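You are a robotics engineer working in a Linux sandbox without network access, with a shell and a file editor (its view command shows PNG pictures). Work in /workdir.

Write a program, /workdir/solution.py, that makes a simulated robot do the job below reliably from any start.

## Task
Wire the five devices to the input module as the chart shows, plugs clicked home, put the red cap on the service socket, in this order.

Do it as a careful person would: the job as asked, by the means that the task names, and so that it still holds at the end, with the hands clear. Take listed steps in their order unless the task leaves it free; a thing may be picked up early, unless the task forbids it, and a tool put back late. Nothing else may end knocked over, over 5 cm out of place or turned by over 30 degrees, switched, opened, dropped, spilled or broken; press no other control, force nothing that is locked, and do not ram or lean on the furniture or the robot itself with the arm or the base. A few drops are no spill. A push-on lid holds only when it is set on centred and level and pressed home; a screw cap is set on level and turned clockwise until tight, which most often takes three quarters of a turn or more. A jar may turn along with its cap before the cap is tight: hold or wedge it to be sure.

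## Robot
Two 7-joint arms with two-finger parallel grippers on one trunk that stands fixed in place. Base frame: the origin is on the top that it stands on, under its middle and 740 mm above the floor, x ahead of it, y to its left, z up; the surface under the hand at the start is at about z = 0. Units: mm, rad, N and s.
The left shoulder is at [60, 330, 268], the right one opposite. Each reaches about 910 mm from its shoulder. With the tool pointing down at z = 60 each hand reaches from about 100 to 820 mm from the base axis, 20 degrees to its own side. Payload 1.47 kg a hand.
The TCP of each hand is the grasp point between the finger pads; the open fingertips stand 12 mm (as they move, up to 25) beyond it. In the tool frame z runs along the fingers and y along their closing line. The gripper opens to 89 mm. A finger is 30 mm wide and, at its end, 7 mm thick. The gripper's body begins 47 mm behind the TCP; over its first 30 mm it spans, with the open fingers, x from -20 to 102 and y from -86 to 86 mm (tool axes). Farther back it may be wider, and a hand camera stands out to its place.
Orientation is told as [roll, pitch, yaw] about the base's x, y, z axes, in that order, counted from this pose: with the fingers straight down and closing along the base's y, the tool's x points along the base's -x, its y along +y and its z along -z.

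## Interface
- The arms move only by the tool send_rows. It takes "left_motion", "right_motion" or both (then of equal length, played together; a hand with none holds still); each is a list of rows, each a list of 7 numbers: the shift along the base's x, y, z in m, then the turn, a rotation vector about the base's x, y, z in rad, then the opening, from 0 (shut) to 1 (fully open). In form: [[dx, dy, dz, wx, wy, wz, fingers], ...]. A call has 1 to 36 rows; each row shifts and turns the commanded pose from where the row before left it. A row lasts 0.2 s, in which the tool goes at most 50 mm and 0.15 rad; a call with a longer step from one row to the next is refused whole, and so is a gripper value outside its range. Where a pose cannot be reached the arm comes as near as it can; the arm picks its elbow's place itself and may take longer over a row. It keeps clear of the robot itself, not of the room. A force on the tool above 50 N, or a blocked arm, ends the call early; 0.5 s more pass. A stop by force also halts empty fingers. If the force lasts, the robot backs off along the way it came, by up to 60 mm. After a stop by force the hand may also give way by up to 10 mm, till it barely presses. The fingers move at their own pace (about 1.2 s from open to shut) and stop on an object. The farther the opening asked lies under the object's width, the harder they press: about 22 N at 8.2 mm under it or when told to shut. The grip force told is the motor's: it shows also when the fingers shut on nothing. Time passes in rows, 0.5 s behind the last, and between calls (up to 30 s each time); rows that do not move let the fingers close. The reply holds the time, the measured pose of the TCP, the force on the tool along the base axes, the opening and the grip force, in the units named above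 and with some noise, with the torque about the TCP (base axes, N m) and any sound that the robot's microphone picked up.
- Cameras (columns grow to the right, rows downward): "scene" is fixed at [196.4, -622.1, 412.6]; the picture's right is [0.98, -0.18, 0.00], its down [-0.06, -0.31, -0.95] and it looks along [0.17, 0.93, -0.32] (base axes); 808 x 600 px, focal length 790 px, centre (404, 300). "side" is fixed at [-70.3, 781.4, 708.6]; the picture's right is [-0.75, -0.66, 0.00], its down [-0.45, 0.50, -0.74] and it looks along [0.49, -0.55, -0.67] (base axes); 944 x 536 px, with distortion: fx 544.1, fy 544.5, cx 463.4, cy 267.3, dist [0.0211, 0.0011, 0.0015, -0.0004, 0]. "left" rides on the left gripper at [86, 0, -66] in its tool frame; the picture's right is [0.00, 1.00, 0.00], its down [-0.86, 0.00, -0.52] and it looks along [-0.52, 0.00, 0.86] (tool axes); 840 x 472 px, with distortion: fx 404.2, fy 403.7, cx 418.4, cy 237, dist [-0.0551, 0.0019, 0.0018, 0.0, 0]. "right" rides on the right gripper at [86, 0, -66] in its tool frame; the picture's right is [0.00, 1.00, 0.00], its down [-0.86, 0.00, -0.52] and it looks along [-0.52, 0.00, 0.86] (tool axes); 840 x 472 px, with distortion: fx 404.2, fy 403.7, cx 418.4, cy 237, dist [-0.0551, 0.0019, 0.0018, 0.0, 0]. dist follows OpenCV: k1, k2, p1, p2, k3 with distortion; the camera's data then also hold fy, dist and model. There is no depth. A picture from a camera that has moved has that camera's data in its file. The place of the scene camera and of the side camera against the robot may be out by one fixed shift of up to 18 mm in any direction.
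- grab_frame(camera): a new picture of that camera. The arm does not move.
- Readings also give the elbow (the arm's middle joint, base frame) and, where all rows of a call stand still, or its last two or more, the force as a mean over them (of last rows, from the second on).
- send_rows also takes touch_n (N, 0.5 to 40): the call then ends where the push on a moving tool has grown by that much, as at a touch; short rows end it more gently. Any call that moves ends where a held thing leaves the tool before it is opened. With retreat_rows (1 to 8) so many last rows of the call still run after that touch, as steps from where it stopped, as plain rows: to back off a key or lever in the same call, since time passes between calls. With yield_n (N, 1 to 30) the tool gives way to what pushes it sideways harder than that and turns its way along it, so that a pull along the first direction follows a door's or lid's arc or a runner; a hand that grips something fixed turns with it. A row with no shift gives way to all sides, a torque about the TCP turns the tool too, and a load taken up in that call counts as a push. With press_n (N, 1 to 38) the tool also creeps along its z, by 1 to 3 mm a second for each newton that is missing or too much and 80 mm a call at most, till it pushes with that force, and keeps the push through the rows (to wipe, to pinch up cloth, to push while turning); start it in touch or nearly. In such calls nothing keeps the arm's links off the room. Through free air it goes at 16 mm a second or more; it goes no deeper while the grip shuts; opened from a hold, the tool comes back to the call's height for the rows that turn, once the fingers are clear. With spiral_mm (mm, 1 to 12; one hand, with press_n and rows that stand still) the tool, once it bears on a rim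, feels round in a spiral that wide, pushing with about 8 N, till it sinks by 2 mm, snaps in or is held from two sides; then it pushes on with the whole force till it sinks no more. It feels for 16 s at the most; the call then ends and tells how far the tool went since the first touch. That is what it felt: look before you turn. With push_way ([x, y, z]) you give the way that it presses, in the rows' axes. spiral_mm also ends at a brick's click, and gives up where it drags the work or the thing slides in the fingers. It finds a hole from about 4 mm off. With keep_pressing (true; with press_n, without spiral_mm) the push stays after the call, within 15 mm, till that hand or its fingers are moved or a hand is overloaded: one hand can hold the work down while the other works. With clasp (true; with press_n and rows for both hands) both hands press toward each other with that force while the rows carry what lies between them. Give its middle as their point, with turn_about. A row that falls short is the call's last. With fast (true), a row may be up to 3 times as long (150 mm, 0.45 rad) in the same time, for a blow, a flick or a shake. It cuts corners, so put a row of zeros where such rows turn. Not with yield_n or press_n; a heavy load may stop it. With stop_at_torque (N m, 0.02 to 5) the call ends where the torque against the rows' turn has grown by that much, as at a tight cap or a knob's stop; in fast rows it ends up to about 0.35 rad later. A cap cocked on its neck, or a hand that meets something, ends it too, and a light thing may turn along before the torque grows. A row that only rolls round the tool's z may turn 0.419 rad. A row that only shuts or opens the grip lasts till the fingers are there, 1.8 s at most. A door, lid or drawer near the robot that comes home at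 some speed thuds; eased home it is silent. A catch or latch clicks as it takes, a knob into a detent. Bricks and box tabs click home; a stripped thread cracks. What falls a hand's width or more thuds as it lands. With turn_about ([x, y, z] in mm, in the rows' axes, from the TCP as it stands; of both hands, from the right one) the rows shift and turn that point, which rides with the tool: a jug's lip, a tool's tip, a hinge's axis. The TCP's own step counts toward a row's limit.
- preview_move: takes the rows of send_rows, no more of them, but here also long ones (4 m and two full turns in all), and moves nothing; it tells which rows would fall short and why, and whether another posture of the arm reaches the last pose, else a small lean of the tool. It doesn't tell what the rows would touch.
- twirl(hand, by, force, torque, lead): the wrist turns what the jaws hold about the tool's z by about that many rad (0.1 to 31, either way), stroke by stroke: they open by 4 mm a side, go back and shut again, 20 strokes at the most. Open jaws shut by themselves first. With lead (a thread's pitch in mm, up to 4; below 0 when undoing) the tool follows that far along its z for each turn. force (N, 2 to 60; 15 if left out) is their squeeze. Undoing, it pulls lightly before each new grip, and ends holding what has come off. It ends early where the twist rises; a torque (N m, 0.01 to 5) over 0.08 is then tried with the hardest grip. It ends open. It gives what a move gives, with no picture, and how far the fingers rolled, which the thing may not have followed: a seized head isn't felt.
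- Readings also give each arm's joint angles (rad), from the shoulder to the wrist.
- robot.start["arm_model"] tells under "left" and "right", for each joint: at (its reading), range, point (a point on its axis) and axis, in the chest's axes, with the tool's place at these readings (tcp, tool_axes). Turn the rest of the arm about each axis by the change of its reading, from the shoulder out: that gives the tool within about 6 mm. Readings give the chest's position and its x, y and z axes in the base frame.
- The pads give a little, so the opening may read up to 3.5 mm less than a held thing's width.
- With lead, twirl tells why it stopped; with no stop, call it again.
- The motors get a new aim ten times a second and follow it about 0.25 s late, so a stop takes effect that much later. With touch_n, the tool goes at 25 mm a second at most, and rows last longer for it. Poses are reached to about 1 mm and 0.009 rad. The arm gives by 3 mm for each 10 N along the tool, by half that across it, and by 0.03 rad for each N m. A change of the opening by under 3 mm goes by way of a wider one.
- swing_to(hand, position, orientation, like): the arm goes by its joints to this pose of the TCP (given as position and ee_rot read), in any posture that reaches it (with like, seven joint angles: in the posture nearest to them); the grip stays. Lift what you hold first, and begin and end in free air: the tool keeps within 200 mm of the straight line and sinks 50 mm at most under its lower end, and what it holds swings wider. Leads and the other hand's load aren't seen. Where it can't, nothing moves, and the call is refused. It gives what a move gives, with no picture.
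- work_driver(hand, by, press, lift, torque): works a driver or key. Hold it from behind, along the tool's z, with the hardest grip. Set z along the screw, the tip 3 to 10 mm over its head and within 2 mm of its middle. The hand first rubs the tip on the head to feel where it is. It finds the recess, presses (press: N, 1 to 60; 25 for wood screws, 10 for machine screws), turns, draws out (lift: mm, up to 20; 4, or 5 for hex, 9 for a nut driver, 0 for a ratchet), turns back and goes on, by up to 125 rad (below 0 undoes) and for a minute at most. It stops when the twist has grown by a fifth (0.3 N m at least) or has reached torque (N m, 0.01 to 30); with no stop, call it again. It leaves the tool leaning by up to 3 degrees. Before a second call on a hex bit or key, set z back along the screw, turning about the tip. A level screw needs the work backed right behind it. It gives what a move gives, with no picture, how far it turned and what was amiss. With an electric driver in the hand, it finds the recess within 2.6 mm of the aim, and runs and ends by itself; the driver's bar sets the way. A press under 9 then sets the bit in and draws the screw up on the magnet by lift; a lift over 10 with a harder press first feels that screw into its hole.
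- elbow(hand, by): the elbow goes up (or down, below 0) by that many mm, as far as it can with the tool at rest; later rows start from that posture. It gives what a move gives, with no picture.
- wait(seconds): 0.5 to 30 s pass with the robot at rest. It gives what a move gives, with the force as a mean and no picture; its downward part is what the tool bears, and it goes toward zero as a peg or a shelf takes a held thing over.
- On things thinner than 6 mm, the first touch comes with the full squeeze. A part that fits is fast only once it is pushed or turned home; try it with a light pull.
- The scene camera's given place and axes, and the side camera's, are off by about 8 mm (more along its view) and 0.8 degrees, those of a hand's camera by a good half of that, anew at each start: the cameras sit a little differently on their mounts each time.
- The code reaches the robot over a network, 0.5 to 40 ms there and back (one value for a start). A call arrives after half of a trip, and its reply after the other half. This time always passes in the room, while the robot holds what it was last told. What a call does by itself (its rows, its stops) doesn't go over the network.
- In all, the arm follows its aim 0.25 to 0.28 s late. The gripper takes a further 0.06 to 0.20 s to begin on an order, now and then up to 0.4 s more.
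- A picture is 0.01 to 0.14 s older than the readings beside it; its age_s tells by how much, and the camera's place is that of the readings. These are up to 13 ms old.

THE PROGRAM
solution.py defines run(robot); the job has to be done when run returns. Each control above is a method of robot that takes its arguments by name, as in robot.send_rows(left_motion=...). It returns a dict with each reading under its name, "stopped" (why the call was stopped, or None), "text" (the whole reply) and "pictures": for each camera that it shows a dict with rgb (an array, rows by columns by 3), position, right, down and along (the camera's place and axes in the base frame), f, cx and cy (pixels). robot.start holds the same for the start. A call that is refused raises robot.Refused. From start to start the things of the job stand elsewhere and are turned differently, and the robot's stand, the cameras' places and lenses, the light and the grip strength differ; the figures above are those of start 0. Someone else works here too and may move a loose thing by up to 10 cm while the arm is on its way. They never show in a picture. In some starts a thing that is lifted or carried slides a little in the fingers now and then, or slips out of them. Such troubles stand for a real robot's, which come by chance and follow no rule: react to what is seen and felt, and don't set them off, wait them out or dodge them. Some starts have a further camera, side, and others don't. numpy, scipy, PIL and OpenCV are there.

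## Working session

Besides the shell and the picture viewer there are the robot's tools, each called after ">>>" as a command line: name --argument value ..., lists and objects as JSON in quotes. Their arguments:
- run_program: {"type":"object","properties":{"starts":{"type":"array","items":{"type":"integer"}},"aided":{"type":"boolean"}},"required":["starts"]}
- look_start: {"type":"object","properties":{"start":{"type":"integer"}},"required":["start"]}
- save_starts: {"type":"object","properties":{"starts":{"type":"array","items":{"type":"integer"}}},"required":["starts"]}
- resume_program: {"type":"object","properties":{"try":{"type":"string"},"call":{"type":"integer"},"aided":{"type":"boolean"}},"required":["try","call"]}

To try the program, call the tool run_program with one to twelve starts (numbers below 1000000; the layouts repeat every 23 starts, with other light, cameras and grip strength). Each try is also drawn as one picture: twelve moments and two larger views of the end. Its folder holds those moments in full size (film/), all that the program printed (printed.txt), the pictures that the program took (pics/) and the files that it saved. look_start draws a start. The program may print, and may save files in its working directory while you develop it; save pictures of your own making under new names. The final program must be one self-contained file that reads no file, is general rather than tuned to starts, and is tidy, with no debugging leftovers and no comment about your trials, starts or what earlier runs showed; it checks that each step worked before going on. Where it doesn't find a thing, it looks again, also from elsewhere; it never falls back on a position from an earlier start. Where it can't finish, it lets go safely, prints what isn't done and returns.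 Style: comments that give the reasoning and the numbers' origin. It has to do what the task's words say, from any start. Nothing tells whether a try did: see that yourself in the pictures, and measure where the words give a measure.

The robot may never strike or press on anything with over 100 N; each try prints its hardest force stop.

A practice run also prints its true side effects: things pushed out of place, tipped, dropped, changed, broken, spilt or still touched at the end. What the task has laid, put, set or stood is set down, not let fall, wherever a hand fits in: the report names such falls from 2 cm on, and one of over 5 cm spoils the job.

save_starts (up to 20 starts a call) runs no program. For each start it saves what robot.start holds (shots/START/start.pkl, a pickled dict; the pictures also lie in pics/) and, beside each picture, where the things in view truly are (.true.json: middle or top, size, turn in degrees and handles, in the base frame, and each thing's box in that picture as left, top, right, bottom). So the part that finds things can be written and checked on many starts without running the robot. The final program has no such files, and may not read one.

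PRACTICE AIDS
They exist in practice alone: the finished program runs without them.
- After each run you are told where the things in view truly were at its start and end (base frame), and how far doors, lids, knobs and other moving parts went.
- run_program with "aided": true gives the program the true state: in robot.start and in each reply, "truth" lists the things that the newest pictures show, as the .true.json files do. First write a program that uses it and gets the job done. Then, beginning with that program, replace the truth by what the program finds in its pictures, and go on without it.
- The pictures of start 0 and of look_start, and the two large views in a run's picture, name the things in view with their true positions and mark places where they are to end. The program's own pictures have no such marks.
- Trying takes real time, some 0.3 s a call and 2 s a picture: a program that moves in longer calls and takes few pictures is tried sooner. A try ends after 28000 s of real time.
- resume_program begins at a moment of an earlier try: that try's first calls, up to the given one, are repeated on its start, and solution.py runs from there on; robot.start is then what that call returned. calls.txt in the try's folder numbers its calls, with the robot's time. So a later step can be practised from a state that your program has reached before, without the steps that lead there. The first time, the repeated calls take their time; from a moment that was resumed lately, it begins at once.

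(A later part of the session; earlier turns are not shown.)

```bash
cd /workdir && wc -l src/*.py && cat src/10_head.py src/20_view.py
```

```text
  110 src/10_head.py
  235 src/20_view.py
  301 src/30_find.py
  124 src/40_plan.py
  239 src/50_hand.py
  271 src/60_grasp.py
  649 src/70_job.py
 1929 total
"""Wire five devices to the input module as the chart shows, then cap the service socket.

Each hand first finds the row of sockets and calibrates its camera on them. All further work
is done in the station's frame: origin on the table under socket X3, x into the sockets, y to
the left along the row, z up. Units are mm and N; angles are degrees unless they are joints.
"""
import contextlib
import functools
import itertools
from dataclasses import dataclass, field

import cv2
import numpy as np
from scipy.optimize import least_squares
from scipy.spatial.transform import Rotation

# ---------------------------------------------------------------- the job and its parts

# The wiring chart: each lead with its socket on the module and its device.
CHART = {
    "yellow": ("X1", "RIDEAU"),
    "orange": ("X2", "VOYANT"),
    "purple": ("X3", "CAPTEUR"),
    "black": ("X4", "CAMERA"),
    "blue": ("X5", "PORTE"),
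}
LEAD_OF = {socket: lead for lead, pair in CHART.items() for socket in pair}

# The module and the devices are screwed down in one row with their faces flush. Their
# measures were triangulated from hand-camera pictures; where the row stands is found anew.
SOCKET_Y = {"RIDEAU": 290, "CAPTEUR": 200, "X1": 100, "X2": 50, "X3": 0, "X4": -50, "X5": -100,
            "VOYANT": -190, "CAMERA": -270, "PORTE": -350}
SOCKET_Z = 45.0
HOLE_R = 4.6
HOUSINGS = (  # middle y, half width, height; all are about 46 deep
    (290, 18, 208), (200, 17, 119), (0, 131, 87), (-190, 20, 137), (-270, 23, 122), (-350, 17, 110))
HOUSING_DEPTH = 46
FOOT_MARGIN = (4, 15, 4)  # the foot plates: how far they stand out ahead and sideways, their height
SIGN_FOOT, SIGN_SLOPE = (57, -490), 0.6  # a sign beyond the row's end: its near corner, and how it leans back
CAP_HOME = np.array([22.0, 0.0, 93.3])  # the middle of the cap when it is on the service socket
SERVICE_LENGTH = 10.0

# A plug is a solid of revolution. Places along its axis count from its middle toward the nose.
TAIL, NECK, SHOULDER, NUT_FRONT, NOSE = -28.5, -19.5, -15.5, 17.5, 28.5
NOSE_LENGTH = NOSE - NUT_FRONT
TAIL_R, NECK_R, BODY_R, NUT_R, NOSE_R, CABLE_R = 3.3, 4.2, 7.25, 7.5, 4.4, 2.2
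CABLE_LENGTH = 355.0
CAP_R, CAP_HEIGHT = 9.3, 15.4

# Colours, after the table's is scaled to TABLE_RGB: the hue, how far it may stray, and the
# saturation of a pixel that is half plastic and half table, which is where an edge lies.
TABLE_RGB = np.array([0.88, 1.0, 0.86], np.float32)
HUES = {"red": (2, 11, 0.5), "orange": (22, 11, 0.56), "yellow": (46, 13, 0.58),
        "blue": (218, 20, 0.44), "purple": (280, 30, 0.3)}

AHEAD, LEFT, UP = np.eye(3)


class Trouble(Exception):
    """A step did not work out; the caller may try it afresh."""


class OutOfReach(Trouble):
    """An arm stopped short of where it was sent."""


def unit(v):
    return v / np.linalg.norm(v, axis=-1, keepdims=True)


def turn(axis, degrees):
    return Rotation.from_rotvec(np.radians(degrees) * np.asarray(axis, float)).as_matrix()


def ramp(value, zero, one):
    return np.clip((value - zero) / (one - zero), 0, 1)


def socket_point(name):
    return np.array([0.0, SOCKET_Y[name], SOCKET_Z])


@dataclass
class Plug:
    """Where a plug is: its middle and the unit vector toward its nose."""
    centre: np.ndarray
    axis: np.ndarray
    score: float = 0.0
    cable: np.ndarray = None  # points along the cable behind it
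    covers: dict = field(default_factory=dict)  # leads that lie over it: how far behind its tail
    hooked: bool = False  # whether a cable passes over its front

    @property
    def heading(self):
        return np.degrees(np.arctan2(self.axis[1], self.axis[0]))

    @property
    def pitch(self):
        """Above zero with the nose up."""
        return np.degrees(np.arcsin(self.axis[2]))

    def at(self, s):
        return self.centre + s * self.axis


def seated(socket):
    """A plug that is home has its nut against the face."""
    return Plug(socket_point(socket) - NUT_FRONT * AHEAD, AHEAD)


# ---------------------------------------------------------------- pictures

CAMERA_IN_TOOL = np.array([86.0, 0.0, -66.0])
CAMERA_AXES_IN_TOOL = turn(LEFT, -31.16) @ turn(UP, 90)  # columns: right, down, along
OWN, BLACK, DIM, OPEN = range(4)  # layers: a lead's colour, black, not metal, not behind a finger


def box_corners(xs, ys, zs):
    return np.array(list(itertools.product(xs, ys, zs)), float)


class View:
    """A hand camera's picture with the camera's corrected place in the station's frame."""

    def __init__(self, picture, gap, calibration):
        self.rgb = picture["rgb"]
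        self.gap = gap
        self.focal = np.array([picture["f"], picture.get("fy", picture["f"])])
        self.middle = np.array([picture["cx"], picture["cy"]])
        self.dist = np.array(picture.get("dist", np.zeros(5)), float)
        self.told_eye = np.array(picture["position"], float)
        axes = np.array([picture["right"], picture["down"], picture["along"]]).T
        self.told_axes = Rotation.from_matrix(axes).as_matrix()
        self.stacked = None, None
        self.place(calibration)

    def place(self, calibration):
        """Apply a calibration: mount shift (3), mount turn (3), station origin (3), station yaw."""
        to_station = turn(UP, -calibration[9])
        told_eye = to_station @ (self.told_eye - calibration[6:9])
        told_axes = to_station @ self.told_axes
        self.eye = told_eye + told_axes @ calibration[:3]
        self.axes = told_axes @ turn(calibration[3:6], 1)
        self.tool_axes = told_axes @ CAMERA_AXES_IN_TOOL.T
        self.tcp = told_eye - self.tool_axes @ CAMERA_IN_TOOL

    def project(self, points):
        q = (points - self.eye) @ self.axes
        depth = np.maximum(q[..., 2], 1.0)
        # The lens model folds back far outside the picture, so such points are held off it.
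        x, y = np.clip(q[..., 0] / depth, -2, 2), np.clip(q[..., 1] / depth, -1.2, 1.2)
        k1, k2, p1, p2, k3 = self.dist
        r2 = x * x + y * y
        radial = 1 + r2 * (k1 + r2 * (k2 + r2 * k3))
        bent = np.stack([x * radial + 2 * p1 * x * y + p2 * (r2 + 2 * x * x),
                         y * radial + p1 * (r2 + 2 * y * y) + 2 * p2 * x * y], -1)
        return bent * self.focal + self.middle

    def sample(self, image, points):
        """The image's values where these points appear; zero outside the picture."""
        pixels = self.project(points).astype(np.float32)
        grid = pixels.reshape(-1, pixels.shape[-2], 2)
        values = cv2.remap(image, grid, None, cv2.INTER_LINEAR)
        return values.reshape(points.shape[:-1] + image.shape[2:])

    def slide_to_height(self, point, z):
        """The point at height z that hides, or is hidden by, the given one."""
        return self.eye + (point - self.eye) * (z - self.eye[2]) / (point[2] - self.eye[2])

    def outline(self, corners, margin=0):
        """Mask of the picture that a convex solid covers."""
        mask = np.zeros(self.rgb.shape[:2], np.uint8)
        hull = cv2.convexHull(self.project(corners).round().astype(np.int32))
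        cv2.fillConvexPoly(mask, hull, 1)
        if margin:
            cv2.polylines(mask, [hull], True, 1, 2 * margin)
        return mask > 0

    def open_view(self):
        """1 where the hand's own fingers do not hide the scene."""
        hidden = np.zeros(self.rgb.shape[:2], bool)
        tip = fingertip_reach(self.gap)
        for side in (-1, 1):
            inner = self.gap / 2 - 1
            pad = box_corners((-16, 16), (side * inner, side * (inner + 12)), (tip, tip - 40))
            link = box_corners((-15, 15), (side * inner, side * (inner + 24)), (tip - 33, tip - 70))
            for part in (pad, link):
                hidden |= self.outline(self.tcp + part @ self.tool_axes.T, 3)
        return (~hidden).astype(np.float32)

    def open_table(self):
        """1 where neither the fingers nor the housings, which share the leads' colours, show."""
        hidden = self.open_view == 0
        for y, half, height in HOUSINGS:
            for z in range(0, height, 30):  # in slices, as the lens bends long edges
                for edge in np.arange(y - half, y + half, 45):
                    hidden |= self.outline(box_corners(
                        (0, HOUSING_DEPTH), (edge, min(edge + 45, y + half)), (z, min(z + 30, height))), 1)
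        return (~hidden).astype(np.float32)

    def grey(self):
        return self.rgb.mean(2, dtype=np.float32)

    def colours(self):
        """For each colour, how much each pixel looks like it, from 0 to 1."""
        red, green, blue = self.rgb[::4, ::4].reshape(-1, 3).T
        table = (green > 1.02 * red) & (green > 1.05 * blue) & (green > 50)
        if table.sum() < 200:
            raise Trouble("the table is not in the picture")
        balanced = self.rgb * (TABLE_RGB / np.float32([np.median(c[table]) for c in (red, green, blue)]))
        hue, saturation, value = cv2.split(cv2.cvtColor(cv2.GaussianBlur(balanced, (0, 0), 0.6), cv2.COLOR_RGB2HSV))
        maps = {name: (ramp(np.abs((hue - middle + 180) % 360 - 180), 1.3 * stray, 0.8 * stray)
                       * ramp(saturation * value / (value + 0.02), edge - 0.19, edge + 0.19))
                for name, (middle, stray, edge) in HUES.items()}
        # Black plastic has about 0.3 of the table's brightness. Shadows can be nearly as dark, but
        # keep the table's excess of green, 0.13.
        red, green, blue = cv2.split(cv2.GaussianBlur(balanced, (0, 0), 0.8))
        greenness = (green - (red + blue) / 2) / (green + 0.05)
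        maps["black"] = ramp(value, 0.8, 0.36) * ramp(greenness, 0.11, 0.055) * ramp(saturation * value, 0.17, 0.1)
        maps["dim"] = ramp(balanced.min(2), 0.55, 0.1)  # any plastic, as against the bright nut
        return maps

    def layers(self, lead):
        """The maps OWN, BLACK, DIM and OPEN, stacked for one look-up; only the latest stack is kept."""
        if self.stacked[0] != lead:
            self.stacked = lead, cv2.merge([self.colours[name] for name in (lead, "black", "dim")] + [self.open_view])
        return self.stacked[1]

    def shows(self, point, margin=12):
        """Whether the point and its surroundings are in the picture, clear of the fingers."""
        around = point + box_corners((-margin, margin), (-margin, margin), (0,))
        return self.sample(self.open_view, around).mean() > 0.7

    def shows_well(self, point, margin=12):
        """Whether it is also near the picture's middle column, where little hides it."""
        return abs(point[1] - self.eye[1]) < 170 and self.shows(point, margin)


def fingertip_reach(gap):
    """How far the fingertips stand beyond the TCP; the fingers swing forward as they shut."""
    return 24.5 - 12.5 * (gap / 89) ** 2.3


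def plane_grid(origin, along_rows, rows, along_columns, columns):
    return (np.asarray(origin, float) + np.asarray(rows)[:, None, None] * along_rows
            + np.asarray(columns)[None, :, None] * along_columns)


def peaks(response, floor, spacing):
    """Rows and columns of the local maxima above a floor, the strongest first."""
    top = cv2.dilate(response, np.ones((2 * spacing + 1, 2 * spacing + 1), np.uint8))
    rows, columns = np.nonzero((response >= top) & (response > floor))
    found = []
    for k in np.argsort(-response[rows, columns]):
        if all(max(abs(rows[k] - r), abs(columns[k] - c)) > spacing for r, c in found):
            found.append((rows[k], columns[k]))
    return found


# ---------------------------------------------------------------- sockets and calibration

def hole_contrast(view, points):
    """How much brighter than a point of the face its rim is, in the rim's darkest direction."""
    angles = np.radians(np.arange(0, 360, 45))[:, None]
    around = np.cos(angles) * LEFT + np.sin(angles) * UP
    at = lambda radius: np.array([view.sample(view.grey, points + radius * a) for a in around])
    inside = at(2.3).mean(0)
    rim = np.maximum(at(5.3), at(6.5)).min(0)
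    seen = np.min([view.sample(view.open_view, points + 7 * a) for a in around], 0)
    return (seen * (rim - inside) / (rim + inside + 10)).astype(np.float32)


def centre_hole(view, point):
    """The middle of the hole near this point of the face, from a circle fitted to its edge."""
    angles = np.radians(np.arange(0, 360, 15))
    around = np.cos(angles)[:, None] * LEFT + np.sin(angles)[:, None] * UP
    radii = np.arange(2.8, 6.5, 0.1)
    terms = np.c_[around[:, 1:], np.ones(len(angles))]
    for _ in range(3):
        profile = view.sample(view.grey, point + around[:, None] * radii[:, None])
        edge = radii[np.gradient(cv2.blur(profile, (7, 1)), axis=1).argmax(1)]
        dy, dz, radius = fit = np.linalg.lstsq(terms, edge, rcond=None)[0]
        point = point + dy * LEFT + dz * UP
    is_round = np.std(edge - terms @ fit) < 0.35 and abs(radius - HOLE_R) < 0.8
    return point if is_round else None


def find_hole(view, socket, reach):
    """Where this socket's hole shows on the face, if it does within reach of its expected place."""
    offsets = np.arange(-reach, reach + 0.1, 0.5)
    grid = plane_grid(socket_point(socket), UP, offsets, LEFT, offsets)
    contrast = hole_contrast(view, grid)
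    best = np.unravel_index(contrast.argmax(), contrast.shape)
    return centre_hole(view, grid[best]) if contrast[best] > 0.12 else None


def match_socket_row(view):
    """Shift and yaw that lay the row of sockets on the holes seen, or None.

    The view's frame need only be roughly the station's: holes are sought on a wide band of its
    face plane and then slid along their rays to the known height of the sockets.
    """
    grid = plane_grid((0, 0, 0), UP, np.arange(-20.0, 110), LEFT, np.arange(-600.0, 600))
    found = peaks(hole_contrast(view, grid), 0.15, 6)[:30]
    holes = np.array([complex(*view.slide_to_height(grid[k], SOCKET_Z)[:2]) for k in found])
    row = 1j * np.array(list(SOCKET_Y.values()))
    best_count, best = 5.5, None  # the module's five holes alone would match one place off, too
    for a, b in itertools.permutations(holes, 2):
        for u, v in itertools.combinations(row, 2):
            factor = (a - b) / (u - v)
            if abs(abs(factor) - 1) < 0.08 and abs(np.angle(factor)) < 0.3:
                misses = np.abs(a + factor * (row - u) - holes[:, None]).min(0)
                count = ramp(misses, 8, 3).sum()
                if count > best_count:
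                    best_count, best = count, (a - factor * u, np.degrees(np.angle(factor)))
    return None if best is None else (np.array([best[0].real, best[0].imag, 0]), best[1])


def adjust(calibration, sightings):
    """Camera mount and station place that best explain all holes seen, with the rms in px."""
    def misses(guess):
        out = []
        for view, points, pixels in sightings:
            view.place(guess)
            out.append((view.project(points) - pixels).ravel())
        # Weak priors, for 0.3 px of noise: mounts are off by about 5 mm and 0.5 degrees, and
        # the station stands on the robot's own top.
        return np.concatenate(out + [guess[:3] * 0.3 / 5, guess[3:6] * 0.3 / 0.5, guess[8:9] * 0.3 / 0.5])

    fit = least_squares(misses, calibration, loss="soft_l1", f_scale=0.5)
    return fit.x, np.sqrt(np.mean(misses(fit.x) ** 2))


def sight_sockets(view, reach):
    """(view, points, pixels) of the holes that show, for adjust()."""
    holes = {name: find_hole(view, name, reach) for name in SOCKET_Y}
    names = [name for name in holes if holes[name] is not None]
    return (view, np.array([socket_point(name) for name in names]).reshape(-1, 3),
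            view.project(np.array([holes[name] for name in names]).reshape(-1, 3)))
```

```bash
cd /workdir && cat src/70_job.py
```

```text
# ---------------------------------------------------------------- the job

PUSH_N = 20  # the latches take at 12 to 15 N


def backed_off(socket, gap):
    """The plug lined up with its socket, the nose this far before the face."""
    return Plug(seated(socket).at(-NOSE_LENGTH - gap), AHEAD)


def is_in_mouth(plug, socket):
    """Whether the plug's nose is in this socket, home or not."""
    return np.linalg.norm(plug.at(NOSE - NOSE_LENGTH / 2) - socket_point(socket)) < 12


class Job:
    def __init__(self, robot):
        self.hands = {name: Hand(robot, name) for name in ("left", "right")}
        self.hand = self.hands["left"]  # the one at work; the other is parked
        self.failures = (Trouble, robot.Refused)
        self.loose = {lead: [] for lead in CHART}  # plugs as last seen
        self.wired = set()
        self.setbacks = dict.fromkeys(SOCKET_Y, 0)
        self.stagings = dict.fromkeys(SOCKET_Y, 0)
        self.misses = []  # poses in which a grasp came to nothing
        self.pressings = dict.fromkeys(SOCKET_Y, 0)
        self.cap = None
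        self.cap_spots = []  # where it has been set down
        self.capped = False

    # ------------------------------------------------------------ arms

    def engage(self, name, posture, ys=()):
        """Put one arm to work in this posture. If it is to reach far across, the other gives way."""
        hand, other = self.hands[name], self.hands["right" if name == "left" else "left"]
        other.park()
        if any(hand.own_side(y) < -170 for y in ys) and other.posture == "inward":
            hand.park()
            other.take_posture("outward")
        hand.take_posture(posture)
        self.hand = hand

    def arm_choices(self, ys):
        """The (arm, posture) that may serve all these places, the likeliest first."""
        strains = {}
        for (name, hand), posture in itertools.product(self.hands.items(), POSTURES):
            low, high = POSTURES[posture][2]
            own = hand.own_side(np.array(ys))
            beyond = max(low - own.min(), own.max() - high, 0)
            if beyond < 230:
                change = 10 * (hand is not self.hand) + 25 * (posture != hand.posture)
                strains[name, posture] = beyond + change + 0.05 * abs(own.mean() - (low + high) / 2)
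        return sorted(strains, key=strains.get)

    def engage_able(self, ys, ways, setbacks=0):
        """Engage an arm that reaches all poses of one of these ways, if any does. Setbacks give others a turn."""
        choices = self.arm_choices(ys)
        for name, posture in choices[setbacks // 2:] + choices[:setbacks // 2]:
            if any(self.hands[name].fold(*way) >= LEAST_FOLD for way in ways):
                self.engage(name, posture, ys)
                if any(self.hand.reaches(*way) for way in ways):
                    return True
        return False

    def look_over(self, x, y):
        """A stereo pair from above this place, seen between the open fingers; its base runs across the cables."""
        return self.hand.look_down(x, (y - 35, y + 35), tilt=np.interp(x, (-70, -30), (-18, -10)))

    # ------------------------------------------------------------ what lies where

    def get_bearings(self):
        """Calibrate both hands and take stock, each on its own half of the bench."""
        station = (430, 0, 0, 0)  # only where to start looking: about the middle of the arms' reach
        for hand in self.hands.values():
            hand.park()
        views = []
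        for name in self.hands:
            self.engage(name, "inward")
            self.hand.calibrate(station)
            station = self.hand.calibration[6:10]
            views += self.scan_half()
        self.take_stock(views)

    def scan_half(self, shift=0):
        ys = (10, 130, 250) if self.hand.side > 0 else (-110, -230, -350)
        low, high = POSTURES[self.hand.posture][2]
        own = np.clip(self.hand.own_side(np.array(ys) + shift), low, high + 40)
        return self.hand.look_down(-130, self.hand.side * own - self.hand.calibration[7], 235 + abs(shift), -28, gap=0)

    def survey(self, shift=0):
        """Look over the whole bench again."""
        views = []
        for name in sorted(self.hands, key=lambda name: name != self.hand.name):
            self.engage(name, "inward")
            views += self.scan_half(shift)
        self.take_stock(views)

    def take_stock(self, views):
        self.loose = {lead: [] for lead in CHART}
        self.update(views)
        self.cap = find_cap(views)

    def update(self, views, close=()):
        """Bring up to date what these pictures show: which plugs are home, and where the others are."""
        for socket in sorted(self.wired):
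            out = seating(views, LEAD_OF[socket], socket)
            # A tug at its cable can ease a plug out by 2.5 mm without a sound. That shows only if the
            # socket is among those seen from close by, to about 0.4 mm.
            allowed = 3 if socket not in close else 1.2 if self.pressings[socket] < 2 else 2
            if out is not None and out > allowed:
                print(f"The plug in {socket} is not quite home.")
                self.wired.remove(socket)
        for lead, sockets in CHART.items():
            homes = [seated(socket) for socket in sockets if socket in self.wired]
            if len(homes) == 2:
                self.loose[lead] = []
                continue
            seen = [plug for plug in find_plugs(views, lead) if plug.score > 0.45 and plug.centre[0] < -8
                    and all(np.linalg.norm(plug.centre - home.centre) > 20 for home in homes)]
            for plug in seen[:2 - len(homes)]:
                plug.cable = trace_cable(views, lead, plug)
                plug.covers = find_covers(views, lead, plug)
                plug.hooked = is_hooked(plug, lead, views)
            unseen = [plug for plug in self.loose[lead]
                      if sum(view.shows_well(plug.centre, 25) for view in views) < 2
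                      and all(np.linalg.norm(plug.centre - other.centre) > 40 for other in seen)]
            self.loose[lead] = (seen + unseen)[:2 - len(homes)]

    def assignment(self):
        """The plug for each socket, such that no lead crosses itself; None if a plug is missing."""
        plugs = {socket: seated(socket) for socket in self.wired}
        for lead, sockets in CHART.items():
            free = sorted(set(sockets) - self.wired, key=SOCKET_Y.get)
            if len(self.loose[lead]) < len(free):
                return None
            plugs.update(zip(free, sorted(self.loose[lead], key=lambda plug: plug.at(-50)[1])))
        return plugs

    def choose_move(self, favourite=None):
        """(socket, plug, STAGED or WIRED) of the best next move."""
        for shift in (0, 40, -40, None):
            plugs = self.assignment()
            if plugs:
                break
            if shift is None:
                raise Trouble("a plug is nowhere to be seen")
            self.survey(shift)
        costs = plan_moves(plugs, self.wired)
        for socket, goal in costs:
            costs[socket, goal] += (0.002 * abs(plugs[socket].centre[1] - self.hand.pose.tcp[1])
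                                    + 2.5 * self.setbacks[socket] - 1.5 * (socket == favourite)
                                    + 6 * self.stagings[socket] * (goal == STAGED))
        socket, goal = min(costs, key=costs.get)
        return socket, plugs[socket], goal

    def courses(self):
        plugs = self.assignment()
        return {lead: lead_course(*(plugs[socket] for socket in pair)) for lead, pair in CHART.items()}

    def loose_things(self, but):
        """All loose plugs but one, and the cap."""
        things = [plug for plugs in self.loose.values() for plug in plugs] + [self.cap]
        return [thing for thing in things if thing is not None and thing is not but]

    def check_wiring(self):
        """Look at every socket from close by; plugs that are not home count as loose again."""
        before = set(self.wired)
        for y in sorted((245, 0, -270), key=lambda y: abs(y - self.hand.pose.tcp[1])):
            close = [socket for socket in self.wired if abs(SOCKET_Y[socket] - y) <= 100]
            if close:
                self.engage(*self.arm_choices((y,))[0])
                self.update(self.hand.look_down(-75, (y - 45, y + 45), tilt=0), close)
        pops = [place for hand in self.hands.values() for place in hand.pops]
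        for hand in self.hands.values():
            hand.pops.clear()
        if len(pops) > len(before - self.wired):
            # A plug can lose its latch without coming out: those near the sound are pressed again.
            for socket in sorted(self.wired):
                if any(abs(SOCKET_Y[socket] - place[1]) < 110 for place in pops):
                    self.wired.remove(socket)
                    self.loose[LEAD_OF[socket]].append(seated(socket))

    # ------------------------------------------------------------ taking and leaving things

    def take(self, pose, width, what):
        """Come down from above on a thing of this width and shut the fingers on it, and on nothing else."""
        hand = self.hand
        self.misses.append(pose)
        # The first move ends with the fingertips just over the thing; the short second one is truer,
        # and slow, as the tips may meet the table.
        for height, step in ((17, 8), (0, 2)):
            goal = pose.moved(height * UP)
            hand.move(goal.at_height(hand.pose.tcp[2]), goal, step=step, settle=0, touch_n=4)
            if hand.pose.tcp[2] > goal.tcp[2] + 6:
                raise Trouble(f"something is in the fingers' way to {what}")
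        hand.move(gap=0, settle=1)
        if not hand.holds(width):
            raise Trouble(f"the fingers missed {what}")
        self.misses.pop()

    def put_down(self, pose):
        """Lower the held thing till it, or the fingertips, all but touch the table, and let go."""
        pose = pose.moved((1 + max(-tip_height(pose), 0)) * UP)
        self.hand.move(pose.moved(14 * UP), step=20, settle=0)
        self.hand.move(pose, step=2.5, settle=0, touch_n=4)
        self.let_go()

    def let_go(self):
        hand = self.hand
        hand.move(gap=float(hand.reading("opening")) + 10, settle=1)
        out = hand.pose.moved(-35 * hand.pose.axes[:, 2])
        hand.move(out, out.moved(30 * UP - 10 * AHEAD), step=25, settle=0)
        # A cable that runs aslant between half-open pads wedges there and would be taken along.
        gaps = [gap for gap in (FULL_GAP, 50.0) if housing_room(hand.pose, gap) > 8]
        if gaps:
            hand.move(gap=gaps[0], settle=1)

    def push_home(self, way, width):
        """Push along the way, feeling round in a spiral if stopped at the mouth. True if it clicks."""
        if not self.hand.holds(width):
            raise Trouble("what the fingers held has slipped")
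        try:
            self.hand.move(press_n=PUSH_N, spiral_mm=5, push_way=(self.hand.to_base @ way).tolist())
        except Trouble:
            # The jolt at the end of the way may trip the force stop although all is well.
            if not heard(self.hand.reply, "snap"):
                raise
        return heard(self.hand.reply, "snap") > 0

    def recover(self):
        """After a setback: set down what is held, before the sockets, and get clear."""
        hand = self.hand
        here = hand.pose
        if hand.gap == 0 and hand.reading("opening") > 2:
            if here.tcp[2] > 45:
                back = here.moved(min(LANE_X - here.tcp[0], 0) * AHEAD)
                heading = np.degrees(np.arctan2(-here.axes[1, 0], -here.axes[0, 0]))
                level = aim(*back.tcp, 10 * (hand.reading("opening") < NUT_R + CAP_R), heading)
                hand.move(back, level, step=20, settle=0)
                self.put_down(level.at_height(0))
            else:
                self.let_go()
        elif here.tcp[2] < TRAVEL_Z - 10:
            hand.move(here.moved(-10 * here.axes[:, 2]), here.at_height(TRAVEL_Z), step=25, settle=0)

    # ------------------------------------------------------------ moving one plug

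    def free_place(self, socket, plug, y):
        """A spot near the lane, at about this y, where the plug can be laid down and taken up again."""
        others = [(course, [end in self.wired for end in CHART[lead]])
                  for lead, course in self.courses().items() if lead != LEAD_OF[socket]]
        things = beads(self.loose_things(plug))[0]

        def cost(place):
            # Let go, a plug swings round by up to 40 degrees and rolls, as its cable relaxes.
            swung = [Plug(place.centre, pointing(heading, 0)) for heading in (-35, 0, 35)]
            nearest = np.linalg.norm(place.at(ALONG_PLUG)[:, None] - things, axis=2).min(initial=100)
            return (sum(finger_cost(lying, *other) for lying in swung for other in others) / 3
                    + 8 * ramp(nearest, 45, 15) + 0.03 * np.linalg.norm(place.centre[:2] - (LANE_X, y)))

        return min((Plug(np.array([x, y + aside, NUT_R]), AHEAD) for x in (-80, -105, -130)
                    for aside in range(-60, 61, 15)), key=cost)

    def destinations(self, socket, plug, goal):
        """Where the plug might be taken, the wanted place first, then ever humbler ones."""
        if goal == WIRED:
            yield seated(socket)
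        for share in (1, 0.5, 0):
            place = self.free_place(socket, plug, plug.centre[1] + share * (SOCKET_Y[socket] - plug.centre[1]))
            yield place
        yield Plug(place.centre, pointing(plug.heading - np.clip(plug.heading, -70, 70), 0))

    def ranked(self, find_grasps, socket, plug, views):
        grasps = find_grasps(plug, LEAD_OF[socket], self.wired, self.loose_things(plug), views)
        for grasp in grasps:
            grasp.cost += 4 * sum(np.linalg.norm(grasp.pose.tcp - miss.tcp) < 10 for miss in self.misses)
        return sorted(grasps, key=lambda grasp: grasp.cost)

    def suitable(self, grasps, socket, place):
        """(grasp, poses to go through) of the best grasps that can serve this place, one for each tilt."""
        plugging, options = is_in_mouth(place, socket), []
        for grasp in grasps:
            # Laying the plug down first, with the best grasp, costs about 3.
            if grasp.cost > grasps[0].cost + (3 if plugging else 7):
                break
            if any(np.allclose(grasp.pose.axes, other.pose.axes) for other, _ in options):
                continue
            _, roll, room = plugging_pose(grasp.grip, socket, self.wired) if plugging else (None, 0, np.inf)
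            if room > 3 and (grasp.pluggable or not plugging):
                clear, end = grasp.pose.moved(grasp.pull), place if plugging else laid_at(grasp.grip, place)
                options.append((grasp, [grasp.pose.at_height(TRAVEL_Z), grasp.pose, clear,
                                        *carrying_way(grasp.grip, clear, end, roll)]))
< truncated lines 293-352 >
...outh(plug, socket):
            return False
        for grasp in self.ranked(cable_grasps, socket, plug, views):
            if grasp.cost > worth:
                break
            if hand.reaches(grasp.pose.at_height(TRAVEL_Z), grasp.pose, grasp.pose.moved(grasp.pull)):
                hand.travel(grasp.pose.moved(HOVER * UP), gap=grasp.gap)
                self.take(grasp.pose, 2 * CABLE_R, f"the {lead} cable")
                self.stagings[socket] += 1
                # A pull of 5 N means that the plug is caught or the cable taut, and pops nothing yet.
                start = hand.pose
                with contextlib.suppress(OutOfReach):
                    hand.move(start.moved(grasp.pull / 5 + 10 * UP), start.moved(grasp.pull + 10 * UP),
                              step=8, settle=0, touch_n=5)
                plug.centre = plug.centre + (hand.pose.tcp - start.tcp) * (1, 1, 0)
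                plug.cable, plug.covers, plug.hooked = None, {}, False
                self.put_down(hand.pose.at_height(start.tcp[2]))
                self.slip_free()
                return True
        return False

    def slip_free(self):
        """A cable that the fingers have pushed aside may cling to them: give way to it till it drops off."""
        hand = self.hand
        for _ in range(4):
            hand.move()
            pull = hand.force * (1, 1, 0)
            eased = hand.pose.moved(20 * unit(pull + 1e-6))
            if np.linalg.norm(pull) < 2 or housing_room(eased, hand.gap) < 10:
                return
            hand.move(eased, step=10, settle=0)

    def carry_out(self, socket, plug, goal, views):
        hand, lead = self.hand, LEAD_OF[socket]
        grasps = self.ranked(plug_grasps, socket, plug, views)
        for place in self.destinations(socket, plug, goal):
            grasp = next((grasp for grasp, way in self.suitable(grasps, socket, place) if hand.reaches(*way)), None)
            if grasp:
                break
        path, courses = carry_path(plug, place), self.courses()
        # A lead over the plug's body would be taken along; one just behind it twists if the plug passes over it.
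        tangles = any(run < 0 or run < NEAR_COVER and len(crossings(path, courses[other]))
                      for other, run in plug.covers.items())
        if self.draw_out(socket, plug, views, (grasp or grasps[0]).cost + 7 * tangles if grasps else 30):
            return
        if not grasp:
            raise Trouble(f"no way to take the plug for {socket}")
        refuge = self.free_place(socket, plug, SOCKET_Y[socket])
        grip = self.pick(lead, plug, grasp, views)
        self.loose[lead] = [other for other in self.loose[lead] if other is not plug]
        try:
            if grasp.pull.any():
                hand.move(hand.pose.moved(grasp.pull), step=10, settle=0)
            if not is_in_mouth(place, socket):
                return self.lay_down(socket, grip, place)
            if self.plug_in(socket, grip):
                return self.leave_home(socket)
            self.lay_down(socket, grip, refuge)
        except self.failures:
            self.loose[lead].append(Plug(np.array([LANE_X, hand.pose.tcp[1], NUT_R]), AHEAD))
            raise
        raise Trouble(f"the plug does not go into {socket}")

    def leave_home(self, socket):
        self.let_go()
        self.wired.add(socket)

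    def lay_down(self, socket, grip, place):
        *way, end = carrying_way(grip, self.hand.pose, laid_at(grip, place))
        self.hand.move(*way, step=25, settle=0)
        self.put_down(end)
        self.loose[LEAD_OF[socket]].append(place)
        self.stagings[socket] += 1

    def pick(self, lead, plug, grasp, views):
        """Take hold of the plug after a last look, as it may have been moved; return it in the tool's frame."""
        hand = self.hand
        hand.travel(grasp.pose.moved(HOVER * UP), gap=grasp.gap)
        view = hand.look()
        now = fit_plug([view, *views], lead, plug, (1, 1, 1, 2, 2))
        if view.shows(now.centre) and edge_match(view, lead, now.centre[None], now.axis[None], 1.5)[0] < 0.3:
            raise Trouble(f"the {lead} plug is no longer where it was")
        self.take(grasp.pose.moved((now.centre - plug.centre) * (1, 1, 0)), 2 * NUT_R, f"the {lead} plug")
        return hand.between_pads(now)

    def plug_in(self, socket, grip):
        """Carry the held plug to its socket and push it home. True if it has clicked."""
        hand, lead = self.hand, LEAD_OF[socket]
        _, roll, _ = plugging_pose(grip, socket, self.wired)
        hand.move(*carrying_way(grip, hand.pose, backed_off(socket, 22), roll), step=25)
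        for _ in range(2):
            # The plug may have slid or pitched between the pads, so it is measured before each push.
            held = fit_held_plug(hand.look(), lead, hand.pose.from_tool(grip))
            grip = hand.pose.to_tool(held)
            home, _, room = plugging_pose(grip, socket, self.wired)
            if held.score < 0.5 or room < 0 or abs(held.pitch) > 25:
                break
            # The mouth takes a nose that is a little high more readily than one that is low.
            hand.move(*(home.moved(0.7 * UP - (NOSE_LENGTH + gap) * AHEAD) for gap in (14, 5)), step=8)
            if hand.force[0] < -3:  # held back before it is there: a cable is caught
                break
            if self.push_home(AHEAD, 2 * NUT_R):
                return True
            hand.move(hand.pose.moved(-12 * AHEAD), home.moved(-(NOSE_LENGTH + 22) * AHEAD), step=8)
        return False

    # ------------------------------------------------------------ the cap

    def cap_is_in_the_way(self):
        """Whether wired cables will come to hang over the cap."""
        return self.cap is not None and self.cap.centre[1] > SOCKET_Y["PORTE"] - 45

    def look_at_cap(self):
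        """Find the cap anew from above where it was; return the pictures."""
        place = self.cap.centre
        views = self.look_over(*place[:2])
        self.cap = cap = find_cap(views)
        if cap is None or np.linalg.norm(cap.centre[:2] - place[:2]) > 60:
            raise Trouble("the cap is no longer where it was")
        if on_its_side(cap):  # its ends show only in a slant view
            views += self.hand.look_down(-130, [cap.centre[1] - 150 * cap.axis[1] * np.sign(cap.axis[0])], tilt=0)
            self.cap = tell_ends(views, cap)
        return views

    def cap_cost(self, pose, views, between):
        """The risk to other things of open fingers in this pose; so much for a cable between them."""
        if housing_room(pose, CAP_GAP) < 4 or meets_sign(pose):
            return np.inf
        plugs = self.loose_things(self.cap) + [seated(socket) for socket in self.wired]
        points = pose.tcp + gripper_points(CAP_GAP) @ pose.axes.T
        low = points[(points[:, 2] < 50) & (np.linalg.norm(points[:, :2] - self.cap.centre[:2], axis=1) > 25)]
        in_tray = clutter(views, ["red"], low[None]).sum() if views and len(low) else 0
        repeats = sum(ramp(np.abs(pose.axes - miss.axes).max(), 0.7, 0) for miss in self.misses
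                      if np.linalg.norm(pose.tcp - miss.tcp) < 15)
        awkward = 1 + pose.axes[0, 0] + np.linalg.norm(pose.axes[:2, 2])
        return (cable_cost(pose, CAP_GAP, views, None, self.wired, between) + min(3 * in_tray, 20)
                + 20 * ramp(plug_room(pose, CAP_GAP, plugs), 6, 0) + 4 * repeats + 2 * awkward)

    def cap_rests(self, views):
        """(cost, spot, tool axes) of the ways to set the cap down; near and untried spots cost least."""
        rests = []
        for spot, tilt in itertools.product(CAP_SPOTS, CAP_TILTS):
            pose = cap_grasp(Plug(spot, UP), tilt)
            if self.hands["right"].fold(pose) > LEAST_FOLD + 5:
                tried = sum(np.array_equal(spot, other) for other in self.cap_spots)
                cost = self.cap_cost(pose, views, 15) + 0.04 * (CAP_SPOTS[0, 1] - spot[1]) + 3 * tried
                rests.append((cost, spot, pose.axes))
        return rests

    def cap_ways(self, views, rests=None):
        """Poses from above the cap to one of these rests, or else home: one way for each grasp, the best first."""
        options = []
        for pose in cap_grasps(self.cap):
            grip = pose.to_tool(self.cap)
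            if rests:
                cost, spot, axes = best_rest(grip, rests)
                end = resting_cap(grip, spot, axes)
            elif grip.axis[2] < -0.99:  # only an upright hand puts an upright cap on
                cost, end = 0, holding_cap(grip, CAP_HOME)
            else:
                continue
            cost += self.cap_cost(pose, views, 1.5 if tip_height(pose) > 4 else 15)
            options.append((cost, [pose.at_height(TRAVEL_Z), pose, *cap_way(pose, end), end]))
        return [way for cost, way in sorted(options, key=lambda option: option[0]) if cost < np.inf]

    def move_cap(self, home=False):
        """Put the cap on if asked to and that can be done; else bring it, as upright as may be, to a better spot."""
        for shift in (0, 40, -40):
            if self.cap is None:
                self.survey(shift)
        if self.cap is None:
            raise Trouble("the cap is nowhere to be seen")
        y = self.cap.centre[1]
        if not (home and self.engage_able((y, CAP_HOME[1]), self.cap_ways([]))
                or self.engage_able((y, CAP_SPOTS[0, 1]), self.cap_ways([], self.cap_rests([])))):
            self.engage(*self.arm_choices((y,))[0], (y,))
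        hand, views = self.hand, self.look_at_cap()
        rests = self.cap_rests(views)
        way_home = home and next((way for way in self.cap_ways(views) if hand.reaches(*way)), None)
        way = way_home or next((way for way in self.cap_ways(views, rests) if hand.reaches(*way)), None)
        if not way:
            raise Trouble("the cap is out of reach")
        grip = self.pick_cap(way[1], views)
        self.cap = None
        if way_home and self.put_cap_on(grip):
            return
        _, spot, axes = best_rest(grip, rests)
        pose = resting_cap(grip, spot, axes)
        hand.move(*cap_way(hand.pose, pose), step=25, settle=0)
        self.put_down(pose)
        left = pose.from_tool(grip)
        self.cap = Plug(spot, UP if left.pitch > 50 else pointing(left.heading, 0))
        self.cap_spots.append(spot)
        if way_home:
            raise Trouble("the cap does not go on")

    def pick_cap(self, pose, views):
        """Take hold of the cap after a last look, as it may have been moved; return it in the tool's frame."""
        hand = self.hand
        hand.travel(pose.moved(HOVER * UP), gap=CAP_GAP)
        view = hand.look()
        now = fit_cap([view, *views], self.cap)
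        if cap_match(view, now.centre[None], now.axis[None], 1.5)[0] < 0.4:
            raise Trouble("the cap is no longer where it was")
        self.take(pose.moved((now.centre - self.cap.centre) * (1, 1, 0)), 2 * CAP_R, "the cap")
        return hand.between_pads(now)

    def put_cap_on(self, grip):
        """Carry the held cap to the service socket and push it home. False if it is still in the hand."""
        hand = self.hand
        hand.move(*cap_way(hand.pose, holding_cap(grip, CAP_HOME)), step=30)
        for _ in range(3):
            # Between the pads a thing slides downward rather than sideways.
            held = fit_cap([hand.look()], hand.pose.from_tool(grip), (0.02, 0, 0.004), hand.pose.axes[:, 1], lean=6)
            grip = hand.pose.to_tool(held)
            # If a plug has popped out on the way, the wiring comes first again.
            if held.score < 0.5 or held.pitch < 70 or hand.pops:
                break
            home = holding_cap(grip, CAP_HOME)
            hand.move(home.moved((SERVICE_LENGTH + 5) * UP), step=8)
            clicked = self.push_home(-UP, 2 * CAP_R)
            # The cap may also slide up between the pads before its latch takes.
            if clicked or hand.pose.tcp[2] < home.tcp[2] + 2:
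                self.let_go()
                self.check_cap(clicked)
                return True
            hand.move(hand.pose.moved(12 * UP), home.moved(25 * UP), step=8)
        return False

    def check_cap(self, clicked):
        """See that the cap is on; if it has not clicked, press it with the shut fingertips."""
        hand = self.hand
        hand.move(aim(-20, 0, 140, 20), gap=60)
        cap = fit_cap([hand.look()], Plug(CAP_HOME, UP), (0.1, 0, 0))
        if cap.score < 0.5 or np.linalg.norm(cap.centre - CAP_HOME) > 5:
            raise Trouble("the cap is not on the service socket")
        if not clicked:
            touching = aim(*CAP_HOME).moved((CAP_HEIGHT / 2 + fingertip_reach(0)) * UP)
            above = [pose.at_height(TRAVEL_Z) for pose in (hand.pose, touching)]
            hand.move(*above, touching.moved(8 * UP), gap=0, step=20)
            hand.move(press_n=PUSH_N, settle=12)
            hand.move(touching.at_height(TRAVEL_Z), step=20)
        self.capped = True

    # ------------------------------------------------------------ all of it

    def heard_pops(self):
        return any(hand.pops for hand in self.hands.values())

    def is_wired(self):
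        return len(self.wired) == len(SOCKET_Y)

    def advance(self):
        """Take the next step of the job: all plugs first, then the cap."""
        if self.heard_pops():
            self.check_wiring()
        elif not self.is_wired():
            self.move_a_plug()
            if self.is_wired():
                self.check_wiring()
        else:
            self.move_cap(home=True)

    def persist(self, step, done, setbacks):
        """Repeat a step until it is done or has gone wrong so many times."""
        for _ in range(60):
            if done() or setbacks == 0:
                break
            try:
                step()
            except self.failures as trouble:
                print(f"Setback: {trouble}.")
                setbacks -= 1
                for _ in range(3):
                    with contextlib.suppress(*self.failures):
                        self.recover()
                        break
        return done()

    def do(self):
        if not self.persist(self.get_bearings, lambda: any(self.loose.values()), 3):
            return
        self.persist(self.move_cap, lambda: not self.cap_is_in_the_way(), 3)
        self.persist(self.advance, lambda: self.capped and self.is_wired() and not self.heard_pops(), 20)

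    def finish(self):
        for hand in self.hands.values():
            with contextlib.suppress(*self.failures):
                hand.park()
        undone = [f"the {LEAD_OF[socket]} plug in {socket}" for socket in SOCKET_Y if socket not in self.wired]
        undone += ["the cap on the service socket"] * (not self.capped)
        print("Not done: " + ", ".join(undone) + "." if undone else "All ten plugs are home and the cap is on.")


def run(robot):
    job = Job(robot)
    job.do()
    job.finish()
```

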